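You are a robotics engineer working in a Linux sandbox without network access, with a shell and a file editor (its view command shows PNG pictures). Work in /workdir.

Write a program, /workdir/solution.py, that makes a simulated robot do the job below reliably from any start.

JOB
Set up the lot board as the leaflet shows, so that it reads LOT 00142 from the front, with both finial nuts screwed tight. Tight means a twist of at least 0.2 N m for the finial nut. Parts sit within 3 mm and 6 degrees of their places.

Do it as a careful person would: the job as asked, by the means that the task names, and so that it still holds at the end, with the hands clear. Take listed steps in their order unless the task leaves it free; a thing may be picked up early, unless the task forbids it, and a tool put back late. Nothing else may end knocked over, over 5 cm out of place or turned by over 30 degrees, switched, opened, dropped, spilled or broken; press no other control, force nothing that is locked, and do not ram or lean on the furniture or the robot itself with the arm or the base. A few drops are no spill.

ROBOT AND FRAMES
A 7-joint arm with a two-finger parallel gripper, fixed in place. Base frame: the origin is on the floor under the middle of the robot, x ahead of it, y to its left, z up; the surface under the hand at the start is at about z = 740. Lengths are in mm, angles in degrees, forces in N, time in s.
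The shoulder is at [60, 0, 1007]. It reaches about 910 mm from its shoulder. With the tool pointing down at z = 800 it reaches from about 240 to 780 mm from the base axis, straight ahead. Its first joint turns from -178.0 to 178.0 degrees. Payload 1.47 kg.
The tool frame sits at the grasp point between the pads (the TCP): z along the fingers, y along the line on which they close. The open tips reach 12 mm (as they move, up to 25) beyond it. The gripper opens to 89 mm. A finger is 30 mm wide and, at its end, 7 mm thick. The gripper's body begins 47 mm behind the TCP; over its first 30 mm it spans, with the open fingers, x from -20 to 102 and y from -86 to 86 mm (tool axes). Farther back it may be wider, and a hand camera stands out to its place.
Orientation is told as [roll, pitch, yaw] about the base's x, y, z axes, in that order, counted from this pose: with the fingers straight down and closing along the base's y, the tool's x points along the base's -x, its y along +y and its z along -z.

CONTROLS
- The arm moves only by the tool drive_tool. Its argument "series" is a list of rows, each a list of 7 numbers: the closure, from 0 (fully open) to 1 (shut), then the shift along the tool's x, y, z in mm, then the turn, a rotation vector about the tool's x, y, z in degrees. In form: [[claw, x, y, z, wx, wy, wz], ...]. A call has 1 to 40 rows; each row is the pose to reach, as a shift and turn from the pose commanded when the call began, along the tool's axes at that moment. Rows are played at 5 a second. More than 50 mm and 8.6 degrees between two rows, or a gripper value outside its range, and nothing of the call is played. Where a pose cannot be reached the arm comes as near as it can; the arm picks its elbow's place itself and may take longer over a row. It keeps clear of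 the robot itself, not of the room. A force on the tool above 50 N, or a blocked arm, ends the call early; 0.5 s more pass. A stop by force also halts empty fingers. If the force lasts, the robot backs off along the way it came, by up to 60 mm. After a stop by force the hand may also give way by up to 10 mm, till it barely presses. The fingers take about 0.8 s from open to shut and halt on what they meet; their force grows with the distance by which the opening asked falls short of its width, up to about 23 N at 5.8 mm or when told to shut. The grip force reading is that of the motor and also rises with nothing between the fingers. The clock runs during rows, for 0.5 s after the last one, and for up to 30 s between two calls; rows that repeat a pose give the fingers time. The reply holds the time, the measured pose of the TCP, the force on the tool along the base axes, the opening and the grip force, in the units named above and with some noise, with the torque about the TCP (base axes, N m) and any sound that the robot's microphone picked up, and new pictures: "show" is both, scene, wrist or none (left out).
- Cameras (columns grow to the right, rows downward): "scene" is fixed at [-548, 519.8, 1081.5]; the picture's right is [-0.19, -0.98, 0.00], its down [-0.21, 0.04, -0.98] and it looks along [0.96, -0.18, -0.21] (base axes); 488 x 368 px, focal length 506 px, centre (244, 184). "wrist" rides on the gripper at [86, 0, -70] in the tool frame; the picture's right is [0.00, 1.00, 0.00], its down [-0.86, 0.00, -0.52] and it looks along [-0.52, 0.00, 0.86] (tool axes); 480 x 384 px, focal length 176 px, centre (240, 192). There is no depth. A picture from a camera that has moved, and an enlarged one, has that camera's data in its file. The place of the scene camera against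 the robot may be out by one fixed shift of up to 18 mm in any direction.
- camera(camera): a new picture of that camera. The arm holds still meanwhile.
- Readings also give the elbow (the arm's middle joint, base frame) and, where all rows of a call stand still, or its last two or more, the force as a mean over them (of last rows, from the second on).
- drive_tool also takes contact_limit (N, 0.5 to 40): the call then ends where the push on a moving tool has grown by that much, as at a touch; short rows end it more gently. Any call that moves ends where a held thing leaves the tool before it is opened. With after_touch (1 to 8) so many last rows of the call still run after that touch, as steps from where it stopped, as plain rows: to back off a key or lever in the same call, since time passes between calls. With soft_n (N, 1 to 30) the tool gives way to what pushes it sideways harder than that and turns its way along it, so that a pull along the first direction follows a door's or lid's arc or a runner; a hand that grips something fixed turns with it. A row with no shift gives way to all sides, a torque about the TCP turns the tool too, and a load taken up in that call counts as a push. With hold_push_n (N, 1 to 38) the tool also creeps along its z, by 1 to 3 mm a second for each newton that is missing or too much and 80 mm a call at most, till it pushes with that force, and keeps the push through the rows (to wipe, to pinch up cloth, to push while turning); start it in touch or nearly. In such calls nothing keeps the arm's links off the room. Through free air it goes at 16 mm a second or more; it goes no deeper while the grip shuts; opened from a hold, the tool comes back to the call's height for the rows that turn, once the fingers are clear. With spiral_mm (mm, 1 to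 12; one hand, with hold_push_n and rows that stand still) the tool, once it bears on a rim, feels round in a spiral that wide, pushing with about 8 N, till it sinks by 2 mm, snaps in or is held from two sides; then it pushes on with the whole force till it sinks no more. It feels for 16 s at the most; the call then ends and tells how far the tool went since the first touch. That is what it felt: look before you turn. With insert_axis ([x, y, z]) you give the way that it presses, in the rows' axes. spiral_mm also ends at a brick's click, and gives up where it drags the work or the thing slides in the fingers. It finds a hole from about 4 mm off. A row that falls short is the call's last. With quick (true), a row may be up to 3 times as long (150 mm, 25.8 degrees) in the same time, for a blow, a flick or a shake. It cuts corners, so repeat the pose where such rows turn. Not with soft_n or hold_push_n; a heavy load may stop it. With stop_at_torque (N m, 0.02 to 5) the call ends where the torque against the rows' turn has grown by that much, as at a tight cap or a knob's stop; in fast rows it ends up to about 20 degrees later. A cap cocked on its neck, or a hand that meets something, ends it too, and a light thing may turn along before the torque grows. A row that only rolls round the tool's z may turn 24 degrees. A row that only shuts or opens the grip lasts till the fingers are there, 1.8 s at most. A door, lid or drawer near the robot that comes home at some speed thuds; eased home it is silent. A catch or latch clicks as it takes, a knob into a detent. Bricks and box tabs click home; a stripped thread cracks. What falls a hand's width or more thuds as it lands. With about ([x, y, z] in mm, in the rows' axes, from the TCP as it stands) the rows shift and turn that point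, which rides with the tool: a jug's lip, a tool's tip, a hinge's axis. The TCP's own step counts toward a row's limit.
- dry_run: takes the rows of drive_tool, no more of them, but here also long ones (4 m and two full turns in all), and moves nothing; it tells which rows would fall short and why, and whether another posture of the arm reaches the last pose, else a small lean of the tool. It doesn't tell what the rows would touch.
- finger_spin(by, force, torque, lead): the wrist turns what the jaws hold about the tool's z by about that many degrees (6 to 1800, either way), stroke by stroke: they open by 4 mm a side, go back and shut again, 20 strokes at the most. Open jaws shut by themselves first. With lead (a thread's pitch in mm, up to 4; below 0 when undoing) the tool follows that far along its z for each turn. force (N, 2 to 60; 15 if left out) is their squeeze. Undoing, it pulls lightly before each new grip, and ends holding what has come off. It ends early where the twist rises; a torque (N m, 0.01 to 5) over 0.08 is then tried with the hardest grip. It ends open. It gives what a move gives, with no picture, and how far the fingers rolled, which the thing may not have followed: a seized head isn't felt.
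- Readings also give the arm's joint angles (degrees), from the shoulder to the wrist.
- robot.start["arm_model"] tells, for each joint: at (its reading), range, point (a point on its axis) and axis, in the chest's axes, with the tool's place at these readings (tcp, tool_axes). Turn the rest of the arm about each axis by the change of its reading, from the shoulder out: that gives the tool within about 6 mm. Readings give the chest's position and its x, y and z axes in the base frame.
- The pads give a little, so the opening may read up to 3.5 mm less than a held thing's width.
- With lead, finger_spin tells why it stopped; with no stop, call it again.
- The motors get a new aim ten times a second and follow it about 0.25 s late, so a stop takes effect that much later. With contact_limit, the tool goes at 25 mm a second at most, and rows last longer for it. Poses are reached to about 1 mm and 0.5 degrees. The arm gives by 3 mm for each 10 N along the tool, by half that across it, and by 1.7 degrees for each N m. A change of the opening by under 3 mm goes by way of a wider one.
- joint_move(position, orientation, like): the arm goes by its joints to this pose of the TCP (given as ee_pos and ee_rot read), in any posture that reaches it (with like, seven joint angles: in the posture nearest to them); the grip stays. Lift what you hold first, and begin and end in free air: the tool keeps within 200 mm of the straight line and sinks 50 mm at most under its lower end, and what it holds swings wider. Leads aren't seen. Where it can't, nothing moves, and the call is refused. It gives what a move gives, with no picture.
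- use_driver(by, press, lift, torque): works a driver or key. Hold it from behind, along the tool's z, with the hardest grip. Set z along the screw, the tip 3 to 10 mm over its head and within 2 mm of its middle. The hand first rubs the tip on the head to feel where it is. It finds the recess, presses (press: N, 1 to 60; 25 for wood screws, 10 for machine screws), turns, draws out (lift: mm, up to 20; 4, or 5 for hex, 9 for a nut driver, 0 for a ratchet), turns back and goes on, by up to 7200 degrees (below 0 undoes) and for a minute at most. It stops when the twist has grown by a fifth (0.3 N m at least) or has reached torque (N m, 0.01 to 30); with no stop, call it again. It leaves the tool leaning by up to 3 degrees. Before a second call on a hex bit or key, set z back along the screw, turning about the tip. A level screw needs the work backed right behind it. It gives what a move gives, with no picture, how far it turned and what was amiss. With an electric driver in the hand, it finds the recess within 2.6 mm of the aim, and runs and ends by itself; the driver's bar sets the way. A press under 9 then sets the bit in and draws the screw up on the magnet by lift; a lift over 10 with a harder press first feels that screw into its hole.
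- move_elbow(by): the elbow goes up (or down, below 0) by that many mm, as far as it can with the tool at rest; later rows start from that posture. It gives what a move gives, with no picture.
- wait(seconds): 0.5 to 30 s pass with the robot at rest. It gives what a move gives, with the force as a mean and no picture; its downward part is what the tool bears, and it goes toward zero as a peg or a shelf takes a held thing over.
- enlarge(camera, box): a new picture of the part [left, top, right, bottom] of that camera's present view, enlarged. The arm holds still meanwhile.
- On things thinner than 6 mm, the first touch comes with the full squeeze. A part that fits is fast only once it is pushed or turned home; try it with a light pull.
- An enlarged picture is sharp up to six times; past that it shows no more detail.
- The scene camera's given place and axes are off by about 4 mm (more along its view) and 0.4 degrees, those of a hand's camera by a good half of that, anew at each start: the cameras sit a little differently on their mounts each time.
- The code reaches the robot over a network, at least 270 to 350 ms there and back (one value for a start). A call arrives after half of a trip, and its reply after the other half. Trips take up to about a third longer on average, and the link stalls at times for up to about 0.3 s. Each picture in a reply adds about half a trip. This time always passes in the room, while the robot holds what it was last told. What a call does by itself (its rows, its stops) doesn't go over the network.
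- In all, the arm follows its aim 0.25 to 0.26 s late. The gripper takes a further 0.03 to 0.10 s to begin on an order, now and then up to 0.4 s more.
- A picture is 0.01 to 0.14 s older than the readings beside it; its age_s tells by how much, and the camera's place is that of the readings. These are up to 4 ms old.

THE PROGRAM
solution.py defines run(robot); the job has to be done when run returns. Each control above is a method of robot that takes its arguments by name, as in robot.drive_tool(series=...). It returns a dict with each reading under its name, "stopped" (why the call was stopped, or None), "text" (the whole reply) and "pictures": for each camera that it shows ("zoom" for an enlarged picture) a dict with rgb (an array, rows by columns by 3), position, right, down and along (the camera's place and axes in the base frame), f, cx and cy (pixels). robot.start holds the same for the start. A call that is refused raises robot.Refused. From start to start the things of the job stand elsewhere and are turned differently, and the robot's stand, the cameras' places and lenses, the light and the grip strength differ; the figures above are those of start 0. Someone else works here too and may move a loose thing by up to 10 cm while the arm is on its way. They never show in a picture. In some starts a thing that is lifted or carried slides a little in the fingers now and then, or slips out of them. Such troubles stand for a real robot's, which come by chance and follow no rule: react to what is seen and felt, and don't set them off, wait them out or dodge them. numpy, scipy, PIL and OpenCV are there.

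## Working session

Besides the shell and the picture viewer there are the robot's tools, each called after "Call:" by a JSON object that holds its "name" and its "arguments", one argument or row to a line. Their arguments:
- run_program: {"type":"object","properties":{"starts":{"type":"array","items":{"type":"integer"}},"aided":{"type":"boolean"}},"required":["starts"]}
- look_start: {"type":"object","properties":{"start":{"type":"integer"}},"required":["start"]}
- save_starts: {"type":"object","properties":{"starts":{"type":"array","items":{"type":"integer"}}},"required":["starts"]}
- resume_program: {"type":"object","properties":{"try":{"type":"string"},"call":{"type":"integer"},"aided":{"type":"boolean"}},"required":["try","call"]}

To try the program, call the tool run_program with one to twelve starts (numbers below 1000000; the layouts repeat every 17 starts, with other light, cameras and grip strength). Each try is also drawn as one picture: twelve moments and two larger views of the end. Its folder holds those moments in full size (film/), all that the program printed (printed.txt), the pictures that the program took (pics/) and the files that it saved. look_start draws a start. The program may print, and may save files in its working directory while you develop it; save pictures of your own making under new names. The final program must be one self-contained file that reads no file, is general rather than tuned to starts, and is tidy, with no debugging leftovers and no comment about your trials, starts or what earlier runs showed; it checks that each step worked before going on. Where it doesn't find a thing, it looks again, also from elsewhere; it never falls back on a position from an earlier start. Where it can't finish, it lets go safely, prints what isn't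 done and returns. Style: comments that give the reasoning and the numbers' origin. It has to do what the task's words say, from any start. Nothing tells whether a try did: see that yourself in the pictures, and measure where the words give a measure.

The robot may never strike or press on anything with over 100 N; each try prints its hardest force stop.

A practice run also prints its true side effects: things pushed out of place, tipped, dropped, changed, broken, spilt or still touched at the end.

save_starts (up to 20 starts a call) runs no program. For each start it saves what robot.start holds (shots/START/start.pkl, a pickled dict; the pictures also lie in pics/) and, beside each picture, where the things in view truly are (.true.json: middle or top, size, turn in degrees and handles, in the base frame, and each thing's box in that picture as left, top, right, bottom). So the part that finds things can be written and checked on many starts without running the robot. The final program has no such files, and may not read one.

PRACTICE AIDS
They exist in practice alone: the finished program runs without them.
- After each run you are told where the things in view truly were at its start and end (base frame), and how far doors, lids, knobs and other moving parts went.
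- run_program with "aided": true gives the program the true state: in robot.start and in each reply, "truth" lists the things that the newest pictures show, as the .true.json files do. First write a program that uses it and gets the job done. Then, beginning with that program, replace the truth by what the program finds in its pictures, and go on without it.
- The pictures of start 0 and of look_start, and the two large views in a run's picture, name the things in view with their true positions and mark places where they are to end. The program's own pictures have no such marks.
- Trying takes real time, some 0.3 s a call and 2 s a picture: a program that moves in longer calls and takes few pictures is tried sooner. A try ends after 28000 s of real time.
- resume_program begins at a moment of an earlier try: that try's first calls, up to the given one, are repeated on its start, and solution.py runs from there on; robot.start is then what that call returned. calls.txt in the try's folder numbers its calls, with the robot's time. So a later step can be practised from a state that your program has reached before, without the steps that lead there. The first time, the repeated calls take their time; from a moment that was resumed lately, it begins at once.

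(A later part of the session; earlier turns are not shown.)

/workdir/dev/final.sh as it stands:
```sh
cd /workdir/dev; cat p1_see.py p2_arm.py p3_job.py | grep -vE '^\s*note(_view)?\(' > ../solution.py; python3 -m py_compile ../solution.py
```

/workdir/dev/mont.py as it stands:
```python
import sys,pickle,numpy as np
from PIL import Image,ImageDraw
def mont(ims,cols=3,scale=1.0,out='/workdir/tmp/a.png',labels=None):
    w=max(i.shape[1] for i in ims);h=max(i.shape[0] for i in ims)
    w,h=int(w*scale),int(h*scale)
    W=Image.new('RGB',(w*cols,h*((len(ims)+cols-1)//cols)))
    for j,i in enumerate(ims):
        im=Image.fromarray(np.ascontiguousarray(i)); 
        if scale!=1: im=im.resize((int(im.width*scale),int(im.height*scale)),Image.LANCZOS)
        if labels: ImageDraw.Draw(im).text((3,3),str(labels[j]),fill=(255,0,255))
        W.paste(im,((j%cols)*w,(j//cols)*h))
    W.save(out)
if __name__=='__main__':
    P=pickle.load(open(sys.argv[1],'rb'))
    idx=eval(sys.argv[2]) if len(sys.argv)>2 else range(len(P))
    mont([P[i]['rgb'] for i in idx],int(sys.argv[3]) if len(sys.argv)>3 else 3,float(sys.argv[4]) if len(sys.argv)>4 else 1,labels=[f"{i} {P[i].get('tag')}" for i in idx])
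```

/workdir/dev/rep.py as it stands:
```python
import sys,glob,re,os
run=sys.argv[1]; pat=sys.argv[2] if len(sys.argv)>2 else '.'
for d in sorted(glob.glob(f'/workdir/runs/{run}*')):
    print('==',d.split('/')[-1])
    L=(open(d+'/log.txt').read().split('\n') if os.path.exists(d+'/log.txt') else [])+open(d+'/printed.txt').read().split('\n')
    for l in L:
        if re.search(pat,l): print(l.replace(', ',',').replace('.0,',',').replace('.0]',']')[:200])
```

```bash
cd /workdir; sed -n 400,790p dev/p3_job.py
```

```text
            return total + 60 * (1 + grip[2, 2]) + 2 * grip[2, 3] + 3 * np.hypot(*grip[:2, 3])
        grip = min(grips, key=cost)
        note('  grip', part.name, grip[2, 3], grip[2, 2], cost(grip) - 2 * grip[2, 3], self.clearance(apply(part.T @ grip, hand_hull(opening)), skip), 'roll', wrist_roll(part.T @ grip), None if place is None else wrist_roll(place @ grip))
        return grip

    def views_of(self, part):
        views = [self.arm.look(apply(part.T, corners(part.bounds)), 15)]
        if part.shape is BAR:
            holes = apply(part.T, lattice([-STUD_X, STUD_X], [0], [BAR_H]))
            views += [self.arm.look([hole], 26) for hole in holes[views[0].shows(holes)]]
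        if part.shape is TILE:
            views[0].screens += [(T, holder_shape(places, [x for _, x in tiles]).boxes)
                                 for T, places, tiles in self.holders] + [(self.frame, self.board().boxes)]
        return views

    def lose(self, part, why):
        part.lost = True
        raise Trouble(f"the {part.name} {why}")

    def stands_near(self, part):
        """Fits the part, from a place that is good to some 10 mm, in pictures from above."""
        views = self.views_of(part)
        T, support = fit_near(views, part.shape, part.T, ON_TABLE if part.shape is BAR else UPRIGHT,
                              (5, 3, 2, 1), (0, -7, 7), (0, -5, 5))
        top = {TILE: lattice(np.arange(-17, 18, 2), [-1, 1], [TILE_H]),
               BAR: lattice(np.arange(-130, 131, 4), [-8, 8], [BAR_H]),
               NUT: lattice([-6, 0, 6], [-6, 0, 6], [25])}[part.shape]
        colour = share(views, apply(T, top), part.material)
        note('  measure', part.name, tell(T), support, colour, six_of(inv(part.T) @ T)[[0, 1, 5]], 'true', true_off(self.arm, T, part))
        # Wood shows its edges less. Glare may bleach a part, but an empty slot's support stays under 0.9.
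        if support < (0.95 if colour < 0.3 else 0.48 if part.shape is BAR else 0.55):
            return False
        part.T = T
        return True

    def pick(self, part, grip):
        """Measures a standing part and takes it."""
        arm, yaw = self.arm, yaw_of(part.T @ grip)
        if part.shape is BAR:
            holes = [self.sight(hole_centre, part.T @ shift(x, 0, BAR_H), yaw) for x in (-STUD_X, STUD_X)]
            if any(hole is None for hole in holes) or abs(np.linalg.norm(holes[0] - holes[1]) - 2 * STUD_X) > 3:
                self.lose(part, "isn't where it was")
            note('  holes', np.linalg.norm(holes[0] - holes[1]), six_of(inv(part.T) @ between(*holes))[[0, 1, 5]], 'true', true_off(arm, between(*holes), part))
            part.T = between(*holes)
        else:
            self.look_down([part.T[:3, 3]], apply(part.T, corners(part.bounds)), yaw)
            if not self.stands_near(part):
                self.lose(part, "isn't where it was")
        self.approach(part, part.T @ grip, part.thickness)
        # A last look with the fingertips just over the part, in case it has been moved.
        # The bar's ends don't show from there.
        T, support = fit(self.views_of(part), part.shape, part.T, ACROSS if part.shape is BAR else UPRIGHT, (3, 2, 1))
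        note('  last look', support, six_of(inv(part.T) @ T)[:2])
        if support < 0.45 or gap(T, part.T) > 2.5:
            self.lose(part, "has moved")
        self.grasp(part, part.T @ grip, part.thickness)

    def approach(self, part, goal, width):
        """Brings the fingers, open by 8 mm on each side, to 40 mm over a grip."""
        self.arm.open_to(width + 16)
        self.travel(goal)
        if self.arm.line(raised(goal, 40), 10, contact_limit=5):
            self.blocked.append(goal)
            self.lose(part, "has something in the way over it")

    def grasp(self, part, goal, width):
        arm = self.arm
        arm.settle(raised(goal, 38), within=1.0)
        if arm.line(goal, 5, contact_limit=4) and arm.T[2, 3] > goal[2, 3] + 2:
            self.blocked.append(goal)
            self.lose(part, "was in the fingers' way")
        arm.settle(goal)
        arm.open_to(0)
        note('  gripped', arm.opening, six_of(inv(goal) @ arm.T), arm.reply['wrist_force'])
        if not part.thickness - 4 < arm.opening < width + 2:
            arm.open_to(width + 16)
            self.lose(part, "wasn't between the fingers")
        # The pads centre and square the part across themselves; the rest stays as it stood.
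        off = six_of(inv(arm.T) @ goal) * [1, 0, 1, 0, 1, 0]
        part.in_hand, arm.load, arm.held_at = nudge(off) @ inv(goal) @ part.T, part, arm.opening
        if part.shape is NUT:       # it can't have slid yet, so what shows is the look's error
            part.look_error = self.seen_height() or 0.0
        arm.free_line(raised(arm.T, 30), 6)

    def seen_height(self):
        """How far over its known place in the fingers the nut shows; None if it doesn't show."""
        arm, nut = self.arm, self.arm.load
        T = arm.T @ nut.in_hand
        views = [arm.look(apply(T, corners(nut.bounds) - [0, 0, 6]), 12)]
        views[0].screens.pop()
        slid, support = fit(views, NUT, T, SLIDING, (3, 2, 1))
        far, far_support = fit_near(views, NUT, T, SLIDING, (3, 2, 1), zs=(-4, -8, -12, -16))
        note('  held', nut.name, six_of(inv(T) @ slid)[2], support, 'far', six_of(inv(T) @ far)[2], far_support, arm.opening, 'true', true_off(arm, T, nut))
        if far_support > support + 0.15:        # shadows have edges too
            slid, support = far, far_support
        return (inv(T) @ slid)[2, 3] if support > 0.5 else None

    def measure_held(self):
        """Allows for the nut's sliding down in the fingers. Tiles and bar find their depth by touch."""
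        nut, seen = self.arm.load, self.seen_height()
        # A look is off by up to 2.5 mm, but repeats to 1 mm within one grip.
        if seen is not None and seen - nut.look_error < -1.5:
            nut.in_hand = nut.in_hand @ shift(z=seen - nut.look_error)

    def carry(self, spot, area, slack=0.0):
        """Carries the load over its spot on the frame, measuring the frame on the way."""
        arm = self.arm
        # The bar would hide the frame, so it first stops a little short of it.
        near = np.sign(apply(inv(self.frame), (*SHOULDER, 0))[1])
        aside = shift(y=45 * near if arm.load.shape is BAR else 0)
        self.travel(self.frame @ aside @ spot @ inv(arm.load.in_hand))
        if not self.check_frame(area, slack):
            self.find_frame_again()
            raise Trouble("the frame wasn't where it had been seen")
        if arm.load.shape is NUT:
            self.measure_held()
        note('  true', true_off(arm, arm.T @ arm.load.in_hand, arm.load))
        self.travel(self.frame @ spot @ inv(arm.load.in_hand))

    def height_over(self, place):
        return (self.arm.T @ self.arm.load.in_hand)[2, 3] - place[2, 3]

    def lower(self, place, top, keys, to=-6.0):
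        """Lowers the load onto its place, which it first meets at the height top.

        keys are the points of the load that must be in line. Returns the height left.
        """
        arm = self.arm
        goal = place @ inv(arm.load.in_hand)
        touched = arm.line(raised(goal, top + 14), 10, contact_limit=5)     # if so, it hangs lower
        above = at_height(goal, arm.T[2, 3] + 6) if touched else raised(goal, top + 12)
        arm.settle(above, apply(arm.load.in_hand, keys), 0.4)
        note('  aim', touched, (apply(arm.T @ arm.load.in_hand, keys) - apply(place, keys))[:, :2])
        arm.ease(raised(goal, to))
        note('  lowered', self.height_over(place), (apply(arm.T @ arm.load.in_hand, keys) - apply(place, keys))[:, :2], arm.reply['wrist_force'], arm.reply['ft_torque'])
        return self.height_over(place)

    def release(self, opening):
        self.arm.load = None
        self.arm.open_to(opening)
        self.arm.free_line(raised(self.arm.T, 40), 10)

    def put_back(self):
        """Sets the load down where it was picked up."""
        part = self.arm.load
        self.travel(part.T @ inv(part.in_hand))
        self.lower(part.T, HOLDER_TOP, [(0, 0, 0)])
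        self.release(self.arm.held_at + 16)

    def press_home(self, top):
        """Presses lightly on a part's top with the shut fingers; returns how far it stands too high."""
        arm = self.arm
        touch = hand(top[:3, 3] + [0, 0, tip_reach(0)], yaw_of(arm.T))
        if np.linalg.norm((touch - arm.T)[:2, 3]) > 40:
            touch = min((touch @ pose(yaw=turn) for turn in range(0, 360, 30)),
                        key=lambda T: self.strain(T, 0, ["frame"]))
            self.travel(touch)
        arm.open_to(0)
        if not arm.line(raised(touch, 12), 10, contact_limit=5):
            arm.line(raised(touch, -6), 2, contact_limit=5)
        height = apply(arm.T, (0, 0, tip_reach(0)))[2] - top[2, 3]
        note('  pressed', height, arm.reply['wrist_force'])
        arm.free_line(raised(arm.T, 20))
        return height

    # ------------------------------------------------------------ fallen and moved parts
    def screened(self, view, part):
        """The view without the things that hide the part or could be taken for it."""
        low = 0 if part.shape is BAR else 27        # a small part may lie on the frame's base or a holder
        view.screens += [(T, [low_high]) for T, low_high in self.obstacles([part]) if low_high[1, 2] > low]
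        return view

    def hunt(self, part):
        """Looks for a part from above: where it was last, then all over the table."""
        last = apply(part.T, part.bounds.mean(0))
        # A tile that stands may show too little for a patch.
        if part.shape is TILE and last[2] < TABLE + TILE_H and self.examine(part, last * [1, 1, 0] + [0, 0, TABLE]):
            return
        middle, tried = polar(self.frame)[1], []
        grid = [from_polar(r, middle + turn, TABLE) for r in (380, 600) for turn in (-45, -15, 15, 45)]
        area = np.prod(np.sort(np.ptp(part.bounds, axis=0))[1:])        # of its largest side
        for spot in [part.T[:3, 3], *sorted(grid, key=lambda spot: np.linalg.norm(spot - part.T[:3, 3]))]:
            with suppress(Trouble):
                self.look_down(np.linspace(spot, from_polar(420, middle, TABLE), 8)[:4], [spot], height=400)
                view = self.screened(self.arm.look(), part)
                patches = [patch for patch in find_patches(view, part.material, view.eye(), 300, 2)
                           if 0.1 < 4 * len(patch) / area < 2 and self.on_table(patch.mean(0))]
                note('  patches', *[np.r_[patch.mean(0)[:2], 4 * len(patch)].round() for patch in patches])
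                for near in [patch.mean(0) for patch in patches[:3]]:
                    if sum(np.linalg.norm(near - other) < 30 for other in tried) < 2:
                        tried.append(near)
                        if self.examine(part, near):
                            return
        raise Trouble(f"the {part.name} isn't to be seen")

    def on_table(self, point):
        return apply(inv(self.table_edge), point)[1] > 0 and all(apply(inv(T), point)[1] < 40 for T in self.walls)

    def could_lie(self, part, T):
        """Whether a part would rest on something there. The leaflet's margins can pass for a white tile."""
        hull = apply(T, part.shape.hull)
        if self.leaflet is not None and part.material == "0":
            x, y, _ = apply(inv(self.leaflet @ pose(roll=-SHEET_LEAN)), hull.mean(0))
            if abs(x) < SHEET_W / 2 + 20 and y > -20:       # its ends are known to some 15 mm
                return False
        return min(hull[:, 2].min() - TABLE, self.clearance(hull, [part])) < 8

    def examine(self, part, near):
        """Sees a point from three sides; tells whether the part lies there, and finds how."""
        radius, bearing = polar(shift(*near))
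        views, easiest = [], bearing + 180 * (radius > 480)
        large = part.shape is BAR
        for side in (-100, 0, 100):
            self.look_down([near + pose(yaw=easiest + side + turn)[:3, 0] * 110 for turn in (0, -25, 25)],
                           near + lattice([-1, 0, 1], [-1, 0, 1], [0]) * 150 * large, height=400 if large else 303)
            views.append(self.screened(self.arm.look(None if large else [near], 85), part))
        if large:
            T = self.measure_fallen_bar(views, near)
        else:
            T = next((T for T in fit_loose(views, part.shape, part.material, near) if self.could_lie(part, T)), None)
        if T is None:
            return False
        note('  examine', part.name, apply(T, part.bounds.mean(0)), T[2, :3], 'true', true_off(self.arm, T, part))
        if part.shape is NUT:       # it is round, so its x may as well be level
            T = T @ pose(yaw=np.degrees(np.arctan2(T[2, 0], -T[2, 1])))
        part.T = rested(T, part.shape)
        return True

    def measure_fallen_bar(self, views, near):
        """The first views may show only an end, so the whole bar is then seen from both its sides."""
        middle = bar_middle(views, near)
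        axis = apply(middle, lattice(np.arange(-160, 161, 40), [0], [0]))
        for side in (-1, 1):
            with suppress(Trouble):
                self.look_down(apply(middle, lattice([0, -40, 40], [110 * side, 60 * side], [0])), axis)
                views.append(self.screened(self.arm.look(axis, 30), self.bar))
        return fit_loose_bar(views, middle)

    def read_face(self, tile):
        """Turns the tile's pose to match its digit. Face down, which end is its top stays a guess."""
        readings = []
        for T in sorted((tile.T, tile.T @ ABOUT_TURN), key=lambda T: polar(T @ shift(y=-100))[0]):
            if T[2, 1] > 0.4:       # this face is underneath, so it has the digit unless the other has
                readings.append((INKED, T))
            elif all(ink <= INKED for ink, _ in readings):
                points = apply(T, corners(tile.bounds))
                self.look_down(apply(T, lattice([0, -40, 40], [-140, -100], [TILE_H / 2])), points)
                view = self.arm.look(points, 8)
                seen = inv(T) @ fit([view], TILE, T, (0, 2), (2, 1))[0]
                readings += [(stroke_ink(view, T @ seen @ turn, tile.material), T @ turn)
                             for turn in (np.eye(4), END_OVER_END)]
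        note('  face', np.array([ink for ink, _ in readings]))
        tile.T = max(readings, key=lambda reading: reading[0])[1]

    def read_plate(self, bar):
        """Turns the bar's pose to match its letters. Face down, which edge is its top stays a guess.

        Tells whether they showed.
        """
        for T in sorted((bar.T, bar.T @ ABOUT_TURN), key=lambda T: abs(polar(T @ shift(y=-120))[0] - 450)):
            if T[2, 1] > 0.5:
                bar.T = T
                continue
            letters = apply(T, corners(box(22, (-BAR_T / 2, 0), (0, BAR_H))))
            for x in (0, 70):       # from one place they may be hidden, or lost in glare
                with suppress(Trouble):
                    self.look_down(apply(T, lattice([x, -x], [-140, -100], [BAR_H / 2])), letters)
                    upright = letters_upright(self.arm.look(letters, 25), T)
                    if upright is not None:
                        bar.T = T if upright else T @ pose((0, 0, BAR_H), pitch=180)
                        return True
        return False

    def free_spots(self):
        """A few places on the table that have bare table round them."""
        self.look_down([from_polar(400, polar(self.frame)[1], TABLE)], height=420)
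        view = self.arm.look()
        plan = Plan([view], view.eye(), 330)
        bare = np.pad(cv2.medianBlur(np.uint8(plan.maps(0, "table")[0] > 0.3), 3), 1)
        room = CELL * cv2.distanceTransform(bare, cv2.DIST_L2, 5)[1:-1, 1:-1].ravel()
        # A tile that topples reaches 72 mm; the arm is most at ease some 480 mm out.
        score = np.minimum(room, 75) - abs(np.linalg.norm(plan.cells[:, :2] - SHOULDER, axis=1) - 480) / 8
        spots = []
        for _ in range(8):
            spots.append(plan.cells[score.argmax()])
            note('  spot', spots[-1], room[score.argmax()])
            score[np.linalg.norm(plan.cells - spots[-1], axis=1) < 40] = -np.inf
        return spots

    def leaning_strain(self, T, width, part, wanted):
        """A leaning wrist also twists the arm if it comes near the shoulder or far round."""
        return (self.strain(T, width + 16, [part], wanted) + 100 * self.was_blocked(T)
                + (max(0, 380 - stretch(T)) ** 2 / 60 + (wrist_roll(T) / 40) ** 2) * np.hypot(*T[:2, 2]))

    def plan_tip(self, part):
        """For a fallen tile or nut: a grip on its sides, the width, and the pose at which to let go.

        Where the hand has room to lean, it leans over by a right angle, which stands the part
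        up. Otherwise it lays the part flat, for a better grip next time.
        """
        plans = []
        for T in [part.T @ pose(yaw=turn) for turn in range(0, 360, 15 if part.shape is NUT else 360)]:
            for goal, width, area in side_grips(part.shape, T):
                if self.clearance(apply(goal, hand_hull(width + 16)), [part]) < 1:
                    continue
                strain = self.leaning_strain(goal, width, part, 15) + 300 / area + 100 * abs(goal[2, 1])
                for cost, rest in RESTS[part.shape]:
                    end = shift(z=TABLE) @ rest @ inv(T) @ goal
                    drop = max(0, TABLE + 1 - fingertips(end, width)[:, 2].min())
                    if drop < 1 and over_table(raised(end, drop), width + 16):
                        plans.append((strain + cost + 10 * (goal[2, 2] + end[2, 2]),
                                      goal, width, rest[1, 2], raised(end, drop)))
        places = [pose((*spot[:2], 0), yaw) for spot in self.free_spots() for yaw in range(0, 360, 15)]
        options, kinds = [(np.inf,)], set()
        for cost, goal, width, lying, end in sorted(plans, key=lambda plan: plan[0]):
            kind = (width, round(lying), *end[2, :3].round(1))      # alike in the room they need to let go
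            if kind in kinds or cost > min(option[0] for option in options):
                continue
            kinds.add(kind)
            # A part that is laid down needs room for the grip that will stand it up.
            poses = [end] + [hand((0, 0, TABLE + 35), -90 * lying, -30)] * round(abs(lying))
            options += [(cost + sum(self.leaning_strain(place @ T, width, part, 30) for T in poses),
                         goal, width, place @ end) for place in places
                        if self.clearance(apply(place @ end, hand_hull(width + 16)), [part]) > 6]
        if len(options) == 1:
            raise GiveUp(f"the {part.name} has fallen where it can't be gripped")
        best = min(options, key=lambda option: option[0])
        note('  tip', best[0], len(kinds), best[2], 'leans', np.degrees(np.arccos(-0.9999 * np.array([best[1][2, 2], best[3][2, 2]]))), 'roll', wrist_roll(best[1]), wrist_roll(best[3]), 'end', tell(best[3]), stretch(best[3]), self.leaning_strain(best[3], best[2], part, 30))
        return best[1:]

    def take_fallen(self, part, goal, width):
        try:
            self.approach(part, goal, width)
        except Trouble:
            self.blocked.append(goal)
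            raise
        self.grasp(part, goal, width)
        note('  joints', self.arm.reply['joint angles'], 'true', true_off(self.arm, self.arm.T @ part.in_hand, part))

    def touch_down(self, end):
        arm = self.arm
        if not arm.line(raised(end, 8), 10, contact_limit=4):
            arm.settle(raised(end, 6))
            arm.line(raised(end, -3), 1, contact_limit=2.5)
        note('  joints', arm.reply['joint angles'], six_of(inv(end) @ arm.T), arm.opening, arm.reply['wrist_force'])
        if gap(arm.T, end) > 25:
            self.blocked.append(end)
            raise Trouble(f"something is in the way of setting the {arm.load.name} down")
        arm.load.T = arm.T @ arm.load.in_hand

    def move_fallen(self, part, goal, width, end):
        self.take_fallen(part, goal, width)
        self.travel(end)
        self.touch_down(end)
        self.release(width + 16)

    def roll_strain(self, place, spare, side, yaw, width, height):
        """How bad a place is for rolling the bar over to one side and gripping it again there."""
        ground = apply(place, lattice(np.arange(-160, 161, 20), [side * width / 2, -side * (width / 2 + height)], [5]))
        poses = [place @ T for T in rolling(side, yaw, width, height)]
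        poses.append(place @ shift(y=-side * (width + height) / 2) @ pinch(2, yaw, 0, height))
        room = min(self.clearance(ground, [self.bar]), apply(inv(self.table_edge), ground)[:, 1].min() - 10)
        if room < spare or any(self.clearance(apply(T, hand_hull(width + 16)), [self.bar]) < spare + 3 for T in poses):
            return np.inf
        return max(0, 20 - room) ** 2 / 5 + max(self.leaning_strain(T, width, self.bar, 25) for T in poses)

    def bar_places(self):
        """Places along the table's near edge, out to the holders' ends, where the hand may lean over that edge."""
        ends = np.vstack([apply(inv(self.table_edge) @ T, lattice([-1, 1], [0], [0]) * holder_length(places) / 2)
                          for T, places, _ in self.holders])[:, 0]
        return [self.table_edge @ pose((x, y, 0), yaw + about) for about in (0, 180) for x, y, yaw in lattice(
            np.linspace(ends.min() + 130, ends.max() - 130, 13), np.arange(50, 201, 30), np.arange(-45, 46, 15))]

    def right_bar(self, bar, known):
        """Rolls the bar a quarter turn towards upright, or else moves it to where there is room.

        known tells whether its letters have been read; if not, either way round will do.
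        """
        arm = self.arm
        turn = max((0, 90, 180, -90), key=lambda turn: (bar.T @ pose(roll=turn))[2, 2])
        width, height = (BAR_H, BAR_T) if turn % 180 else (BAR_T, BAR_H)
        here = bar.T @ pose((0, 0, BAR_H / 2), roll=turn) @ shift(z=-height / 2)       # under its lowest face
        ways = [(side, yaw, width, height) for side in ((turn // 90,) if known and turn != 180 else (-1, 1))
                for yaw in (0, 180)]

        def easiest(place):
            # A new place needs 3 mm more, as the bar won't come to lie exactly there.
            return min((self.roll_strain(place, 2 if place is here else 5, *way), way) for way in ways)

        place = min(self.bar_places(), key=lambda place: easiest(place)[0])
        if easiest(place)[0] == np.inf:
```

```bash
cd /workdir; sed -n 790,1170p dev/p3_job.py
```

```text
        if easiest(place)[0] == np.inf:
            raise GiveUp("there is no room to stand the header bar up")
        note('  right', turn, here[2, 3], easiest(here)[0], easiest(place)[0], tell(place))
        flat = abs(here[2, 3] - TABLE) < 0.1 and here[2, 2] > 0.9999
        if flat and ways[0][0] and easiest(here)[0] < easiest(place)[0] + 60:
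            goal, end, out = (here @ T for T in rolling(*easiest(here)[1]))
            self.take_fallen(bar, goal, width)
            arm.free_line(raised(end, 20))
            self.touch_down(end)
            arm.load = None
            arm.open_to(width + 5)      # any wider, the lower finger would press on the table
            arm.free_line(out, 4)
            note('  out', arm.reply['wrist_force'], arm.reply['joint angles'])
            arm.free_line(raised(out, 40))
            return arm.free_line(raised(goal, 80))
        self.move_bar(bar, place)

    def move_bar(self, bar, place):
        """Lays the bar down at a place. If it is rolled askew, the pads square it as they shut."""
        x, y, z = bar.T[:3, 0]
        level = pose(apply(bar.T, (0, 0, BAR_H / 2)), *np.degrees([np.arctan2(y, x), -np.arcsin(z)]))
        _, across, up = apply(inv(level) @ bar.T, BAR.hull).T
        here, width = level @ shift(z=up.min()), np.ptp(across)
        # The pads must reach 12 mm below the outermost edges. Such a shallow grip, and
        # one that leans by 12 degrees, keep the hand further from the frame.
        high = max(2, min(up[side * across > width / 2 - 6].max() for side in (-1, 1)) - up.min() - 12)
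        grips = [pose(roll=roll) @ pinch(low, yaw, 0, width, x) for x in range(-75, 76, 25) for yaw in (0, 180)
                 for low, roll in ((2, 0), (high, 0), (high, -12), (high, 12))]
        grips = [grip for grip in grips if self.clearance(apply(here @ grip, hand_hull(width + 16)), [bar]) > 1]
        if not grips:
            raise GiveUp("the header bar has fallen where it can't be gripped")
        grip = min(grips, key=lambda grip: sum(self.leaning_strain(T @ grip, width, bar, 15) for T in (here, place))
                   + np.linalg.norm(grip[:3, 3] * [0.5, 1, 2]))
        note('  move', grip[:3, 3], width, high, self.clearance(apply(here @ grip, hand_hull(width + 16)), [bar]))
        self.move_fallen(bar, here @ grip, width, place @ grip)

    def stands_at(self, part, T):
        self.look_down([T[:3, 3]])
        was, part.T = part.T, T
        # From above, the frame's own edges and colour could pass for the bar's.
        if not (self.read_plate if part.shape is BAR else self.stands_near)(part):
            part.T = was
        return part.T is not was

    def recover(self, part, seats):
        """Finds a part that has fallen or been moved, and leaves it standing.

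        seats are poses into which it may have fallen.
        """
        for _ in range(6):
            self.arm.open_to(FULL_OPENING)
            seated = any(self.stands_at(part, T) for T in seats if np.linalg.norm((T - part.T)[:2, 3]) < 40)
            if not seated:
                self.hunt(part)
            if part.shape is TILE:
                self.read_face(part)
            known = part.shape is not BAR or self.read_plate(part)
            hull = hand_hull(part.thickness + 16)
            room = max(self.clearance(apply(part.T @ grip, hull), [part]) for grip in part.grips)
            if known and part.T[2, 2] > 0.9999 and (seated or room > 2):
                part.lost = False
                return
            if part.shape is BAR:
                self.right_bar(part, known)
            else:
                self.move_fallen(part, *self.plan_tip(part))
        raise Trouble(f"the {part.name} won't stand")

    # ------------------------------------------------------------ tiles
    def find_tile(self, digit):
        """Looks at the holders from the side until one shows the digit's tile and its face."""
        if self.holders_lost:
            self.find_holders_again()
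        order = sorted(range(len(self.holders)), key=lambda k: digit not in dict(self.holders[k][2]))
        for k in order:
            T, places, tiles = self.holders[k]
            near = np.sign(apply(inv(T), (*SHOULDER, 0))[1])
            for side in (130 * near, 90 * near, -90 * near):
                self.look_down(apply(T, lattice([-40, 0, 40], [side], [0])),
                               apply(T, lattice(np.linspace(-0.5, 0.5, 9) * holder_length(places), [0], [0, 78])))
                view = self.arm.look(apply(T, corners(box(holder_length(places) / 2, 25, (0, 78)))), 12)
                T, support, tiles = fit_holder([view], T, places, [x for _, x in tiles])
                note(' holder', tell(T), support, [(d, int(x)) for d, x in tiles])
                if support < 0.3:
                    self.holders_lost = True
                    raise Trouble("a tile holder isn't where it was")
                self.holders[k] = T, places, tiles
                if digit not in dict(tiles):
                    break
                x = dict(tiles)[digit]
                facing = tile_facing(view, T @ shift(x, 0, HOLDER_FLOOR))
                if facing is not None:
                    tiles.remove((digit, x))
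                    return tile_part(digit, facing)
        return None

    def find_holders_again(self):
        for k, (T, places, _) in enumerate(self.holders):
            def finder(plan):
                plan.take(self.frame, 165, 48)
                return next((h for h in find_holders(plan) if h[1] == places), None)
            self.holders[k] = self.search("tile holder", T, finder)
        self.holders_lost = False

    def seat(self, slot):
        return self.frame @ shift(slot_x(slot), 0, SLOT_FLOOR)

    def fetch_tile(self, slot):
        """Takes the slot's tile from its holder or from where it has got to, unless it is in the slot."""
        digit = NUMBER[slot]
        self.arm.open_to(FULL_OPENING)
        if self.tile and self.tile.lost and self.tile.in_hand is None:      # gone before it was gripped
            self.tile, self.holders_lost = None, True
        if self.tile is None:
            self.tile = self.find_tile(digit)
        if self.tile is None:
            self.holders_lost = True
            self.tile = self.find_tile(digit) or missing(tile_part(digit, self.frame))
        tile = self.tile
        if tile.lost:
            grooves = [T @ shift(x, 0, HOLDER_FLOOR) for T, places, _ in self.holders
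                       for x in apply(inv(T), tile.T[:3, 3])[:1] if abs(x) < holder_length(places) / 2]
            self.recover(tile, [self.seat(k) for k in range(5) if k not in self.filled] + grooves)
        if not same_place(tile.T, self.seat(slot)):
            self.pick(tile, self.choose_grip(tile, self.seat(slot)))

    def insert_tile(self, slot):
        arm, x, depth = self.arm, slot_x(slot), SLOT_MOUTH - SLOT_FLOOR
        self.carry(shift(x, 0, SLOT_FLOOR), box((x - 60, x + 60), 48, (15, 72)))
        # The fingertips stop 4 mm over the mouth, and the slot guides the tile the rest of the way.
        tips = fingertips(inv(arm.load.in_hand), TILE_T)[:, 2].min()
        # The mouth leaves 2.5 mm each way; along the slot the tile's place in the pads is least sure.
        for along in (0, 2, -2, 4, -4):
            place = self.seat(slot) @ shift(along)
            if self.lower(place, depth, [(-20, 0, 0), (20, 0, 0)], depth + 4 - tips) < depth - 10:
                self.tile.T = self.seat(slot)
                return self.release(TILE_T + 12)
            arm.free_line(raised(arm.T, 15), 10)
        self.put_back()         # it may have turned in the pads
        self.lose(self.tile, "doesn't go into its slot")

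    def set_tile(self, slot):
        if not self.arm.load:
            self.fetch_tile(slot)
        if self.arm.load:
            self.insert_tile(slot)
        height = self.press_home(self.seat(slot) @ shift(z=TILE_H))
        if height < -2:
            self.lose(self.tile, "isn't in its slot")
        if height > 2:
            self.tile.T = raised(self.seat(slot), max(height, 4))
            raise Trouble(f"the {self.tile.name} sticks in its slot")
        self.filled.add(slot)
        self.tile = None

    def read_board(self):
        """Reads the number from the front, and sets a tile again if it doesn't show its digit."""
        points = apply(self.frame, corners(box(125, 3, (SLOT_FLOOR, POST_TOP))))
        self.look_down(apply(self.frame, lattice([0, -40, 40], [-130, -100], [0])), points)
        view = self.arm.look(points, 8)
        for slot, digit in enumerate(NUMBER):
            ink = max(stroke_ink(view, self.seat(slot) @ shift(*play), digit)
                      for play in lattice([-3, -1.5, 0, 1.5, 3], [0], [-6, -3, 0, 3]))      # seen steeply
            note('  reads', digit, ink)
            if ink < INKED:
                self.filled.discard(slot)
                self.tile = missing(tile_part(digit, self.seat(slot)))
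                self.tile.in_hand = np.eye(4)
                self.persist(self.set_tile, slot)

    # ------------------------------------------------------------ header bar
    def fetch_bar(self, spot):
        """Takes the bar, unless it has fallen onto the studs."""
        bar = self.bar
        self.arm.open_to(FULL_OPENING)
        if bar.lost:
            self.recover(bar, [self.frame @ spot])
        if same_place(bar.T, self.frame @ spot):
            return
        for side in sorted((-120, 120), key=lambda y: abs(polar(bar.T @ shift(y=y))[0] - 400)):
            self.look_down(apply(bar.T, [(0, side, 0)]), apply(bar.T, lattice(np.arange(-160, 161, 40), [0], [14])))
            if not self.stands_near(bar):
                self.lose(bar, "isn't where it was")
            facing = bar_facing(self.arm.look(apply(bar.T, corners(box(78, 11, (0, 28)))), 5), bar.T)
            if facing is not None:
                break
        else:
            raise Trouble("the header bar's LOT plate doesn't show")
        bar.T = facing
        grip = self.choose_grip(bar, self.frame @ spot)
        studs = [self.sight_stud(x, yaw_of(self.frame @ grip)) for x in (-STUD_X, STUD_X)]
        note('  studs', np.linalg.norm(studs[0] - studs[1]), six_of(inv(self.frame) @ between(*studs))[[0, 1, 5]])
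        self.frame = between(*studs)
        self.pick(bar, grip)

    def start_bar(self, spot):
        """Brings both holes 6 mm over the studs; tells whether that worked.

        An end that rests on its stud gives a torque of 0.3 N m at that depth. Any deeper, it
        would tilt the bar in the pads till the other end jams.
        """
        arm, top = self.arm, STUD_TOP - POST_TOP
        studs = lattice([-STUD_X, STUD_X], [0], [0])
        held_up = np.ones(2)
        for along, across in ((0, 0), (0, 2), (0, -2), (2, 0), (-2, 0)):    # the chamfers catch 1.5 mm
            aim = between(*apply(self.frame, studs + lattice([along], across * held_up, [0])))
            height = self.lower(aim @ spot, top, studs, top - 6)
            tilting = arm.reply["ft_torque"] @ self.frame[:3, 1]
            note('  borne', tilting)
            if height < top - 4 and abs(tilting) < 0.15:
                return True
            if abs(tilting) > 0.15 and (along, across) == (0, 0):
                held_up = np.array([tilting > 0, tilting < 0])
            arm.free_line(raised(arm.T, 14), 10)
        return False

    def mount_bar(self, spot):
        arm = self.arm
        self.carry(spot, box(70, 48, (15, 72)), 8.0)
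        if not self.start_bar(spot):
            self.put_back()         # it may have tilted in the pads, which the table puts right
            raise Trouble("the header bar doesn't go over the studs")
        arm.ease(raised(arm.T, -6 - self.height_over(self.frame @ spot)))
        note('  lowered', self.height_over(self.frame @ spot))
        self.release(BAR_T + 16)
        self.bar.T = self.frame @ spot

    def set_bar(self):
        spot = shift(z=POST_TOP)
        if not self.arm.load:
            self.fetch_bar(spot)
        if self.arm.load:
            self.mount_bar(spot)
        top = self.frame @ spot @ shift(z=BAR_H)
        height = self.press_home(top)
        if height > 2:          # pressing on each end frees a bar that sticks askew
            height = [self.press_home(top @ shift(x)) for x in (-115, 115, 0)][-1]
        if height < -2:
            self.lose(self.bar, "isn't on the studs")
        if height > 2:
            raise Trouble("the header bar sticks on the studs")
        self.bar, self.bar_on = None, True

    # ------------------------------------------------------------ nuts
    def fetch_nut(self, x, spot):
        """Takes a nut, unless it has fallen onto its stud."""
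        nut, seat = self.nut, self.frame @ spot @ shift(z=THREAD)
        self.arm.open_to(FULL_OPENING)
        if nut.lost:
            self.recover(nut, [seat])
        if gap(nut.T, seat) < 3:
            return
        stud = self.sight_stud(x, yaw_of(self.frame @ spot))
        self.frame = shift(*stud - apply(self.frame, (x, 0, STUD_TOP))) @ self.frame
        grip = self.choose_grip(nut)
        turn = pose(yaw=yaw_of(grip))
        nut.T = nut.T @ turn
        self.pick(nut, inv(turn) @ grip)

    def on_thread(self, place):
        """On the thread the nut stands 5.7 mm under the stud's top, on the chamfer 2.7 at most."""
        limit = STUD_TOP - POST_TOP - BAR_H - 4
        if self.height_over(place) > limit:
            self.measure_held()     # it may only have slid again
        return self.height_over(place) <= limit

    def lift_off(self):
        """Lifts the nut off its stud, unless it has caught the thread; tells whether it came."""
        arm, was = self.arm, self.arm.T
        for _ in range(12):
            arm.drive([raised(arm.T, 2)] * 2)
            note('  caught', arm.T[2, 3] - was[2, 3], arm.reply['wrist_force'])
            if arm.reply["wrist_force"][2] < -3.3:      # the nut weighs 1 N, the frame's end 4 N more
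                arm.free_line(was, 1)
                return False
        return True

    def start_nut(self, x, spot):
        """Sets the nut over the stud's tip, where its thread begins."""
        arm, nut, top = self.arm, self.nut, STUD_TOP - POST_TOP - BAR_H
        self.carry(spot, box((x - 50, x + 50), 50, (0, POST_TOP)), 6.0)
        if arm.opening < arm.held_at - 2:
            self.put_back()
            self.lose(nut, "has slid till it hangs by its ball")
        place = self.frame @ spot
        self.lower(place, top, [(0, 0, 0)])
        if not self.on_thread(place):
            arm.drive([arm.T] * 3, hold_push_n=8, spiral_mm=3, insert_axis=(-arm.T[2, :3]).tolist())
            note('  spiral', self.height_over(place), arm.reply['wrist_force'], arm.reply['stopped'])
        if not self.on_thread(place) and self.lift_off():
            self.put_back()
            self.lose(nut, "doesn't go over its stud")
        # Where the nut now is, the stud is.
        self.frame = shift(*(arm.T @ nut.in_hand - place)[:2, 3]) @ self.frame
        nut.T, arm.load = self.frame @ spot @ shift(z=THREAD), None
        arm.open_to(NUT_D + 8)

    def spin_nut(self, seat, height, by):
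        """Turns the nut that stands so high over its seat; tells whether the twist rose to TWIST."""
        arm, turns = self.arm, by / 360
        # The hand follows the thread down, but must never get so low that the
        # fingertips rub on the bar, since that would feel like a tight nut.
        arm.free_line(hand(seat[:3, 3] + [0, 0, NUT_GRIP + max(height, turns * PITCH)], yaw_of(arm.T)), 5)
        reply = arm.ask(self.robot.finger_spin, by=by, force=15, torque=TWIST, lead=PITCH if by > 0 else -PITCH)
        arm.claw = 1 - arm.opening / FULL_OPENING
        note('  spin', [l for l in reply['text'].split('\n') if not re.match('time_s|ee_|wrist_f|grip|finger_f|elbow|chest|joint', l)], tell(arm.T), arm.opening, reply['time_s'])
        return "torque asked for" in reply["text"]

    def tighten_nut(self, seat):
        arm, height = self.arm, THREAD
        if gap(arm.T, seat) > 50:
            arm.open_to(NUT_D + 8)
            self.travel(min((hand(seat[:3, 3], yaw_of(seat) + turn) for turn in range(0, 360, 30)),
                            key=lambda T: self.strain(raised(T, NUT_GRIP), NUT_D, ["frame", self.nut])))
        for _ in range(3):
            # Three times two turns take up the thread; the rest is for finding its start.
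            tight = any(self.spin_nut(seat, height - 2 * k * PITCH, 720) for k in range(6))
            self.release(NUT_D + 16)
            height = self.press_home(seat @ shift(z=NUT_H))
            if tight and abs(height) < 2:
                return
            if height < -2:
                self.lose(self.nut, "has come off its stud")
            arm.open_to(NUT_D + 8)
            if tight:       # stiff while still high: it has started askew, so back it off
                self.spin_nut(seat, height, -360)
        raise GiveUp("a finial nut doesn't screw down")

    def set_nut(self, x):
        # The nut is round, so the hand may arrive at any yaw: along the bar, camera inwards.
        spot = pose((x, 0, POST_TOP + BAR_H), 180 * (x < 0))
        self.nut = self.nut or min(self.nuts, key=lambda nut: gap(nut.T, self.frame @ spot) + 1000 * nut.lost)
        if not self.arm.load:
            self.fetch_nut(x, spot)
        if self.arm.load:
            self.start_nut(x, spot)
        self.tighten_nut(self.frame @ spot)
        self.nuts.remove(self.nut)
        self.nut = None

    # ------------------------------------------------------------ the whole
    def persist(self, step, *args):
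        """Does a step, with more tries after a trouble."""
        for _ in range(8):
            try:
                if self.arm.load and self.arm.load.lost:        # still held by its sides
                    self.put_back()
                return step(*args)
            except Trouble as why:
                print(f"Trying again: {why}.")
                note('TROUBLE', why, tell(self.arm.T), self.arm.reply['time_s'])
        raise GiveUp("the step has failed eight times")

    def stand_clear(self):
        """Sets down what the hand holds, and takes it away from the things."""
        arm = self.arm
        if arm.load:
            with suppress(Trouble):
                self.put_back()
        with suppress(Trouble):
            if arm.load:        # no way back, so onto whatever is below
                arm.line(at_height(arm.T, TABLE), 10, contact_limit=4)
                self.release(arm.held_at + 16)
            self.survey_view(polar(arm.T if self.frame is None else self.frame)[1])


def run(robot):
    job = Job(robot)
    steps = [("finding the things", job.survey), ("measuring the frame", job.calibrate),
             *[(f"tile {digit} in slot {slot + 1}", job.set_tile, slot) for slot, digit in enumerate(NUMBER)],
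             ("reading the number", job.read_board), ("the header bar", job.set_bar),
             ("the left finial nut", job.set_nut, -STUD_X), ("the right finial nut", job.set_nut, STUD_X)]
    try:
        while steps:
            job.persist(*steps[0][1:])
            steps.pop(0)
        print(f"Done: the board reads LOT {NUMBER}, and both finial nuts are tight.")
    except GiveUp as why:
        print(f"Stopped: {why}. Not done: {', '.join(step[0] for step in steps)}.")
    job.stand_clear()
```

```bash
cd /workdir; sh dev/final.sh; python3 dev/rep.py 054_start85 '.' | head -60; cat dev/e8.py; grep -n "" runs/054_start85/calls.txt | sed -n 30,70p | cut -c1-200
```

```text
== 054_start85
survey 3 frame [364.23,341.02,740,-50.34] bar [308.88,187.03,740,137.25] nuts [514.41,52,740,-0] [169.41,349,740,-0] leaflet [544.41,298,740,-42]
walls (np.float64(-135.5),532)
holders ([610,91,740,141],4,[('0',-84),('9',-29),('2',27),('1',81)]) ([120,544,740,121],3,[('7',-54),('0',-1),('4',56)])
calibrate 0 [365.53,341.94,740,-50.69] 0.83 [1.08,0.33,-2.53,0.15,-0.06,0.29] 0.8 8
 holder [613.01,90.68,740,140.37] 0.67 [('0',-84),('9',-29),('2',27),('1',83)]
ink 0.28 False
  grip tile 0 53.71 -1.0 24.16 34.37 roll -136.47 -68.52
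  measure tile 0 [677.77,37.48,746,-39.63] 1.0 1.0 [-0.18,0.33,-0] true None
  last look 0.91 [0.87,-0.56]
  gripped 5.8 [-0.27,0.98,-0.66,-0.17,-0.1,0.37] [0.4,0.4,1]
STOP stopped in row 24: the held thing left the tool; the commanded pose is now the measured one [299.4,422.8,971.7,-50.71] 0.2 117.3
DROP 117.3 [299.4,422.8,971.7,-50.71]
TROUBLE the tile 0 slipped out of the fingers [299.4,422.8,971.7,-50.71] 117.3
stand up [-8.3,17.2,77.8,109.6,-22.4,70.8,-51.7] 469.73
  measure tile 0 [303.17,427.62,764,-50.69] 0.74 0.0 [-5.79,6.02,0] true None
  patches
  patches
  patches
  patches
  patches
  patches
  patches
  patches
  patches
TROUBLE the tile 0 isn't to be seen [507.3,96.2,1047,-104.8] 169.3
  measure tile 0 [303.43,427.88,764,-50.69] 0.75 0.0 [-5.83,6.4,0] true None
  patches
  patches
  patches
  patches
  patches
  patches
  patches
  patches
  patches
TROUBLE the tile 0 isn't to be seen [507.4,95.1,1046.6,-105.4] 214.1
  measure tile 0 [301.9,419.18,764,-50.69] 0.66 0.0 [-0.07,-0.31,0] true None
  patches
  patches
  patches [510,561,720]
  patches
  patches
  patches
  patches
  patches
  patches
TROUBLE the tile 0 isn't to be seen [607.5,63.4,1047.9,150.01] 264.4
Traceback (most recent call last):
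  File "solution.py",line 2320,in trial
    job.persist(job.set_tile,k)
    ~~~~~~~~~~~^^^^^^^^^^^^^^^^^
  File "solution.py",line 2357,in persist
    raise GiveUp("three times")
<run_path>.GiveUp: three times
During handling of the above exception,another exception occurred:
Traceback (most recent call last):


def trial(robot):
    robot.start = {**robot.wait(seconds=0.5), "pictures": robot.camera(camera="wrist")["pictures"]}
    job = Job(robot)
    job.persist(job.survey)
    job.persist(job.calibrate)
    job.tile = missing(tile_part("0", raised(job.seat(0), 150)))
    job.tile.in_hand = np.eye(4)
    try:
        job.persist(job.set_tile, 0)
        print('done')
    except GiveUp as why:
        print('gave up', why)
    job.stand_clear()


run = logged(trial)
30:30 97.1 s drive_tool
31:31 97.5 s enlarge
32:32 98.7 s drive_tool
33:33 101.2 s drive_tool
34:34 102.3 s drive_tool
35:35 103.5 s drive_tool
36:36 104.5 s drive_tool
37:37 105.6 s drive_tool
38:38 107.7 s drive_tool
39:39 109.6 s drive_tool
40:40 111.4 s drive_tool
41:41 117.3 s drive_tool
42:42 119.8 s drive_tool
43:43 121.5 s drive_tool
44:44 122.8 s drive_tool
45:45 125.5 s joint_move
46:46 129.2 s drive_tool
47:47 129.6 s enlarge
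48:48 131.8 s drive_tool
49:49 132.1 s enlarge
50:50 134.3 s drive_tool
51:51 134.7 s enlarge
52:52 137.4 s drive_tool
53:53 137.8 s enlarge
54:54 141.4 s drive_tool
55:55 141.8 s enlarge
56:56 146.0 s drive_tool
57:57 146.3 s enlarge
58:58 152.4 s drive_tool
59:59 152.9 s enlarge
60:60 158.9 s drive_tool
61:61 159.2 s enlarge
62:62 166.5 s drive_tool
63:63 166.8 s enlarge
64:64 169.3 s drive_tool
65:65 169.7 s enlarge
66:66 173.6 s drive_tool
67:67 173.9 s enlarge
68:68 176.1 s drive_tool
69:69 176.5 s enlarge
70:70 179.1 s drive_tool
```

```bash
cd /workdir; python3 dev/rep.py 054_start82 '.' | tail -70 | cut -c1-220; cat dev/util.py
```

```text
  gripped 6.1 [-0.66,-0.13,0.07,0.28,-0,-0.2] [-0.6,0.4,0.4]
  frame [407.12,432.45,740,-52.11] 0.87 [0.84,-0.47,-0.06]
  true None
  aim False [[-0.42,1.12],[-0.41,1.13]]
  lowered 24.67 [[-0.4,0.22],[-0.34,0.27]] [1,3.1,0.8] [0.06,0,0.04]
  pressed -0.1 [-0.2,0.5,1.2]
 holder [199.96,627.43,740,117.79] 0.56 [('7',-57),('0',0),('4',57)]
ink 0.31 False
  grip tile 0 52.5 -1.0 1.25 66.36 roll -40.36 -71.73
  measure tile 0 [199.79,628.16,746,-62.21] 1.0 1.0 [-0.73,0.19,-0] true None
  last look 1.0 [-0.4,0.06]
  gripped 5.8 [-0.06,-0.24,0.2,-0,-0.4,-0.01] [0.5,0.6,-0.1]
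  frame [407.07,432.63,740,-52.08] 0.88 [-0.17,0.08,0.03]
  true None
  aim False [[0.38,0.96],[0.42,1]]
  lowered 24.1 [[0.11,-0.06],[0.15,-0.03]] [0.5,1,-0.6] [0.04,0,0.02]
  pressed -0.1 [-0.3,-0.2,1]
 holder [654.9,183.68,740,114.91] 0.73 [('9',-29),('2',27),('1',84)]
ink 0.15 False
  grip tile 1 52.5 -1.0 1.85 48.52 roll -90.0 -76.65
  measure tile 1 [619.57,259.99,746,-65.09] 1.0 0.97 [-0.1,0.1,0] true None
  last look 0.88 [0.27,0.1]
  gripped 6.0 [0.3,-0.38,-0.2,-0.1,-0,0.11] [0.4,0.3,0.1]
HELD 230.8
FORCED tile 1 9 11 [406.17,432.45,916.8,-52.2] 236.5
  measure tile 1 [411.72,437.01,764,-52.08] 0.87 0.0 [-0.6,6.36,-0] true None
  patches
  patches
  patches
  patches
  patches
  patches
  patches
  patches
  patches
TROUBLE the tile 1 isn't to be seen [545.6,82,1046.2,-105.2] 279.4
  measure tile 1 [407.03,433.35,764,-52.08] 0.85 0.0 [-0.6,0.41,-0] true None
  patches
  patches
  patches
  patches
  patches
  patches
  patches
  patches
  patches
TROUBLE the tile 1 isn't to be seen [499.3,118.1,1045.1,-104.94] 322.7
  measure tile 1 [407.38,433.6,764,-52.08] 0.84 0.0 [-0.57,0.84,-0] true None
  patches
  patches
  patches
  patches
  patches
  patches
  patches
  patches
  patches
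TROUBLE the tile 1 isn't to be seen [496.6,118.5,1046.5,-105.17] 365.6
  measure tile 1 [407.45,433.22,764,-52.08] 0.85 0.0 [-0.23,0.66,-0] true None
  patches
  patches
  patches
  patches
  patches
  patches
  patches
  patches
  patches
TROUBLE the tile 1 isn't to be seen [499.9,120.1,1043.8,-105.01] 408.5
gave up in round 1 three times
import glob,json,os,pickle,numpy as np
from PIL import Image
from mont import mont
def load(run,skip_scene=True):
    out=[]
    d=(glob.glob(f'/workdir/runs/{run}') or glob.glob(f'/workdir/runs/{run}*'))[0]
    for f in sorted(glob.glob(d+'/pics/*.png'),key=lambda f:int(os.path.basename(f).split('_')[0])):
        if skip_scene and 'scene' in f: continue
        c=json.load(open(f[:-4]+'.json'))
        for k in ('position','right','down','along'): c[k]=np.array(c[k],float)
        c['rgb']=np.array(Image.open(f).convert('RGB')); c['tag']=os.path.basename(f)[:-4]
        out.append(c)
    return out
import cv2
from scipy.spatial.transform import Rotation as Rot
def Rz(a): return Rot.from_euler('z',a,degrees=True).as_matrix()
def proj(c,P):
    d=np.asarray(P,float)-c['position']; z=d@c['along']
    return np.stack([c['cx']+c['f']*(d@c['right'])/z,c['cy']+c['f']*(d@c['down'])/z],-1)
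def ortho(c,o,ax,ay,xr,yr,s,grid=10):
    xs=np.arange(xr[0],xr[1],1/s); ys=np.arange(yr[1],yr[0],-1/s)
    P=o+xs[None,:,None]*ax+ys[:,None,None]*ay
    uv=proj(c,P).astype(np.float32)-0.5
    im=cv2.remap(c['rgb'],uv[...,0],uv[...,1],cv2.INTER_CUBIC)
    im=(255*(im/255.)**0.7).astype(np.uint8)
    for x in range(int(np.ceil(xr[0]/grid))*grid,int(xr[1]),grid):
        u=int((x-xr[0])*s); im[::6,u]=(0,255,255); cv2.putText(im,str(x),(u+1,10),0,0.35,(0,255,0))
    for y in range(int(np.ceil(yr[0]/grid))*grid,int(yr[1]),grid):
        v=min(int((yr[1]-y)*s),im.shape[0]-1); im[v,::6]=(0,255,255); cv2.putText(im,str(y),(1,v-1),0,0.35,(0,255,0))
    return im
def truth(start):
    T={}
    for c in ('scene','wrist'):
        for t in json.load(open(f'/workdir/shots/{start%17}/pics/000_{c}.true.json'))['things']:
            T[(t['name'],tuple(t['centre']))]=t
    out={}
    for t in T.values(): out.setdefault(t['name'].replace('number ','').replace(' tile','').replace('lot board ','').replace('finial ','').replace(' bar',''),[]).append((np.array(t['centre']),t['yaw']))
    return out
SURV=[(s,f'008_start{s}/') for s in (0,1,2)]+[(s,f'009_start{s}/') for s in (20,21,22,23,24,25,26,27,28,30,32,33)]
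def views_of(S,pics,optics=None,opening=89):
    optics=optics or S.Optics()
    MOUNT=np.eye(4); MOUNT[:3]=np.c_[[0,1,0],[-.8563,0,-.5166],[-.5166,0,.8563],[86,0,-70]]
    V=[]
    for c in pics:
        v=S.View(c,np.eye(4),opening,optics); v=S.View(c,v.given@np.linalg.inv(MOUNT),opening,optics); v.rgb=c['rgb']; V.append(v)
    return V
def draw(S,v,items):
    im=(255*(v.rgb/255.)**.8).astype(np.uint8)
    for shape,T in items:
        P,_=shape.outline(S.apply(S.inv(T),v.eye())); W=S.apply(T,P); W=W[v.shows(W)]
        for u,w in v.project(W)[0]: im[int(w),int(u)]=(0,255,255); im[int(w)-1,int(u)]=(0,0,255)
    return im
def run_views(S,run):
    """all zoom views of a run with the dumped tool poses"""
    d=glob.glob(f'/workdir/runs/{run}*')[0]
    D=pickle.load(open(glob.glob(d+'/**/dump.pkl',recursive=True)[0],'rb'))
    P=[c for c in load(os.path.basename(d)) if 'zoom' in c['tag']]
    o=S.Optics(); o.mount=D[-1]['mount'].copy(); o.tint=D[-1]['tint']
    V=[]
    for c,e in zip(P,D):
        v=S.View(c,e['tool'],e['opening'],o); v.rgb=c['rgb']; v.tag=c['tag']; v.e=e; V.append(v)
    return V
def recal(S,run):
    V=run_views(S,run); s=int(run.split('start')[1].strip('/')); T=truth(s); F=S.pose((*T['frame'][0][0][:2],740),T['frame'][0][1])
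    n=[i for i,v in enumerate(V) if abs(v.tool[2,3]-1170)>3 and abs(v.tool[2,3]-1200)>3][0]
    V[0].optics.mount=np.zeros(6)
    F,sup=S.fit(V[n:n+8],S.frame_shape(),F,reaches=(6,5,4,3,2,1.5,1),calibrate=True)
    return V,F,T,n+8
```

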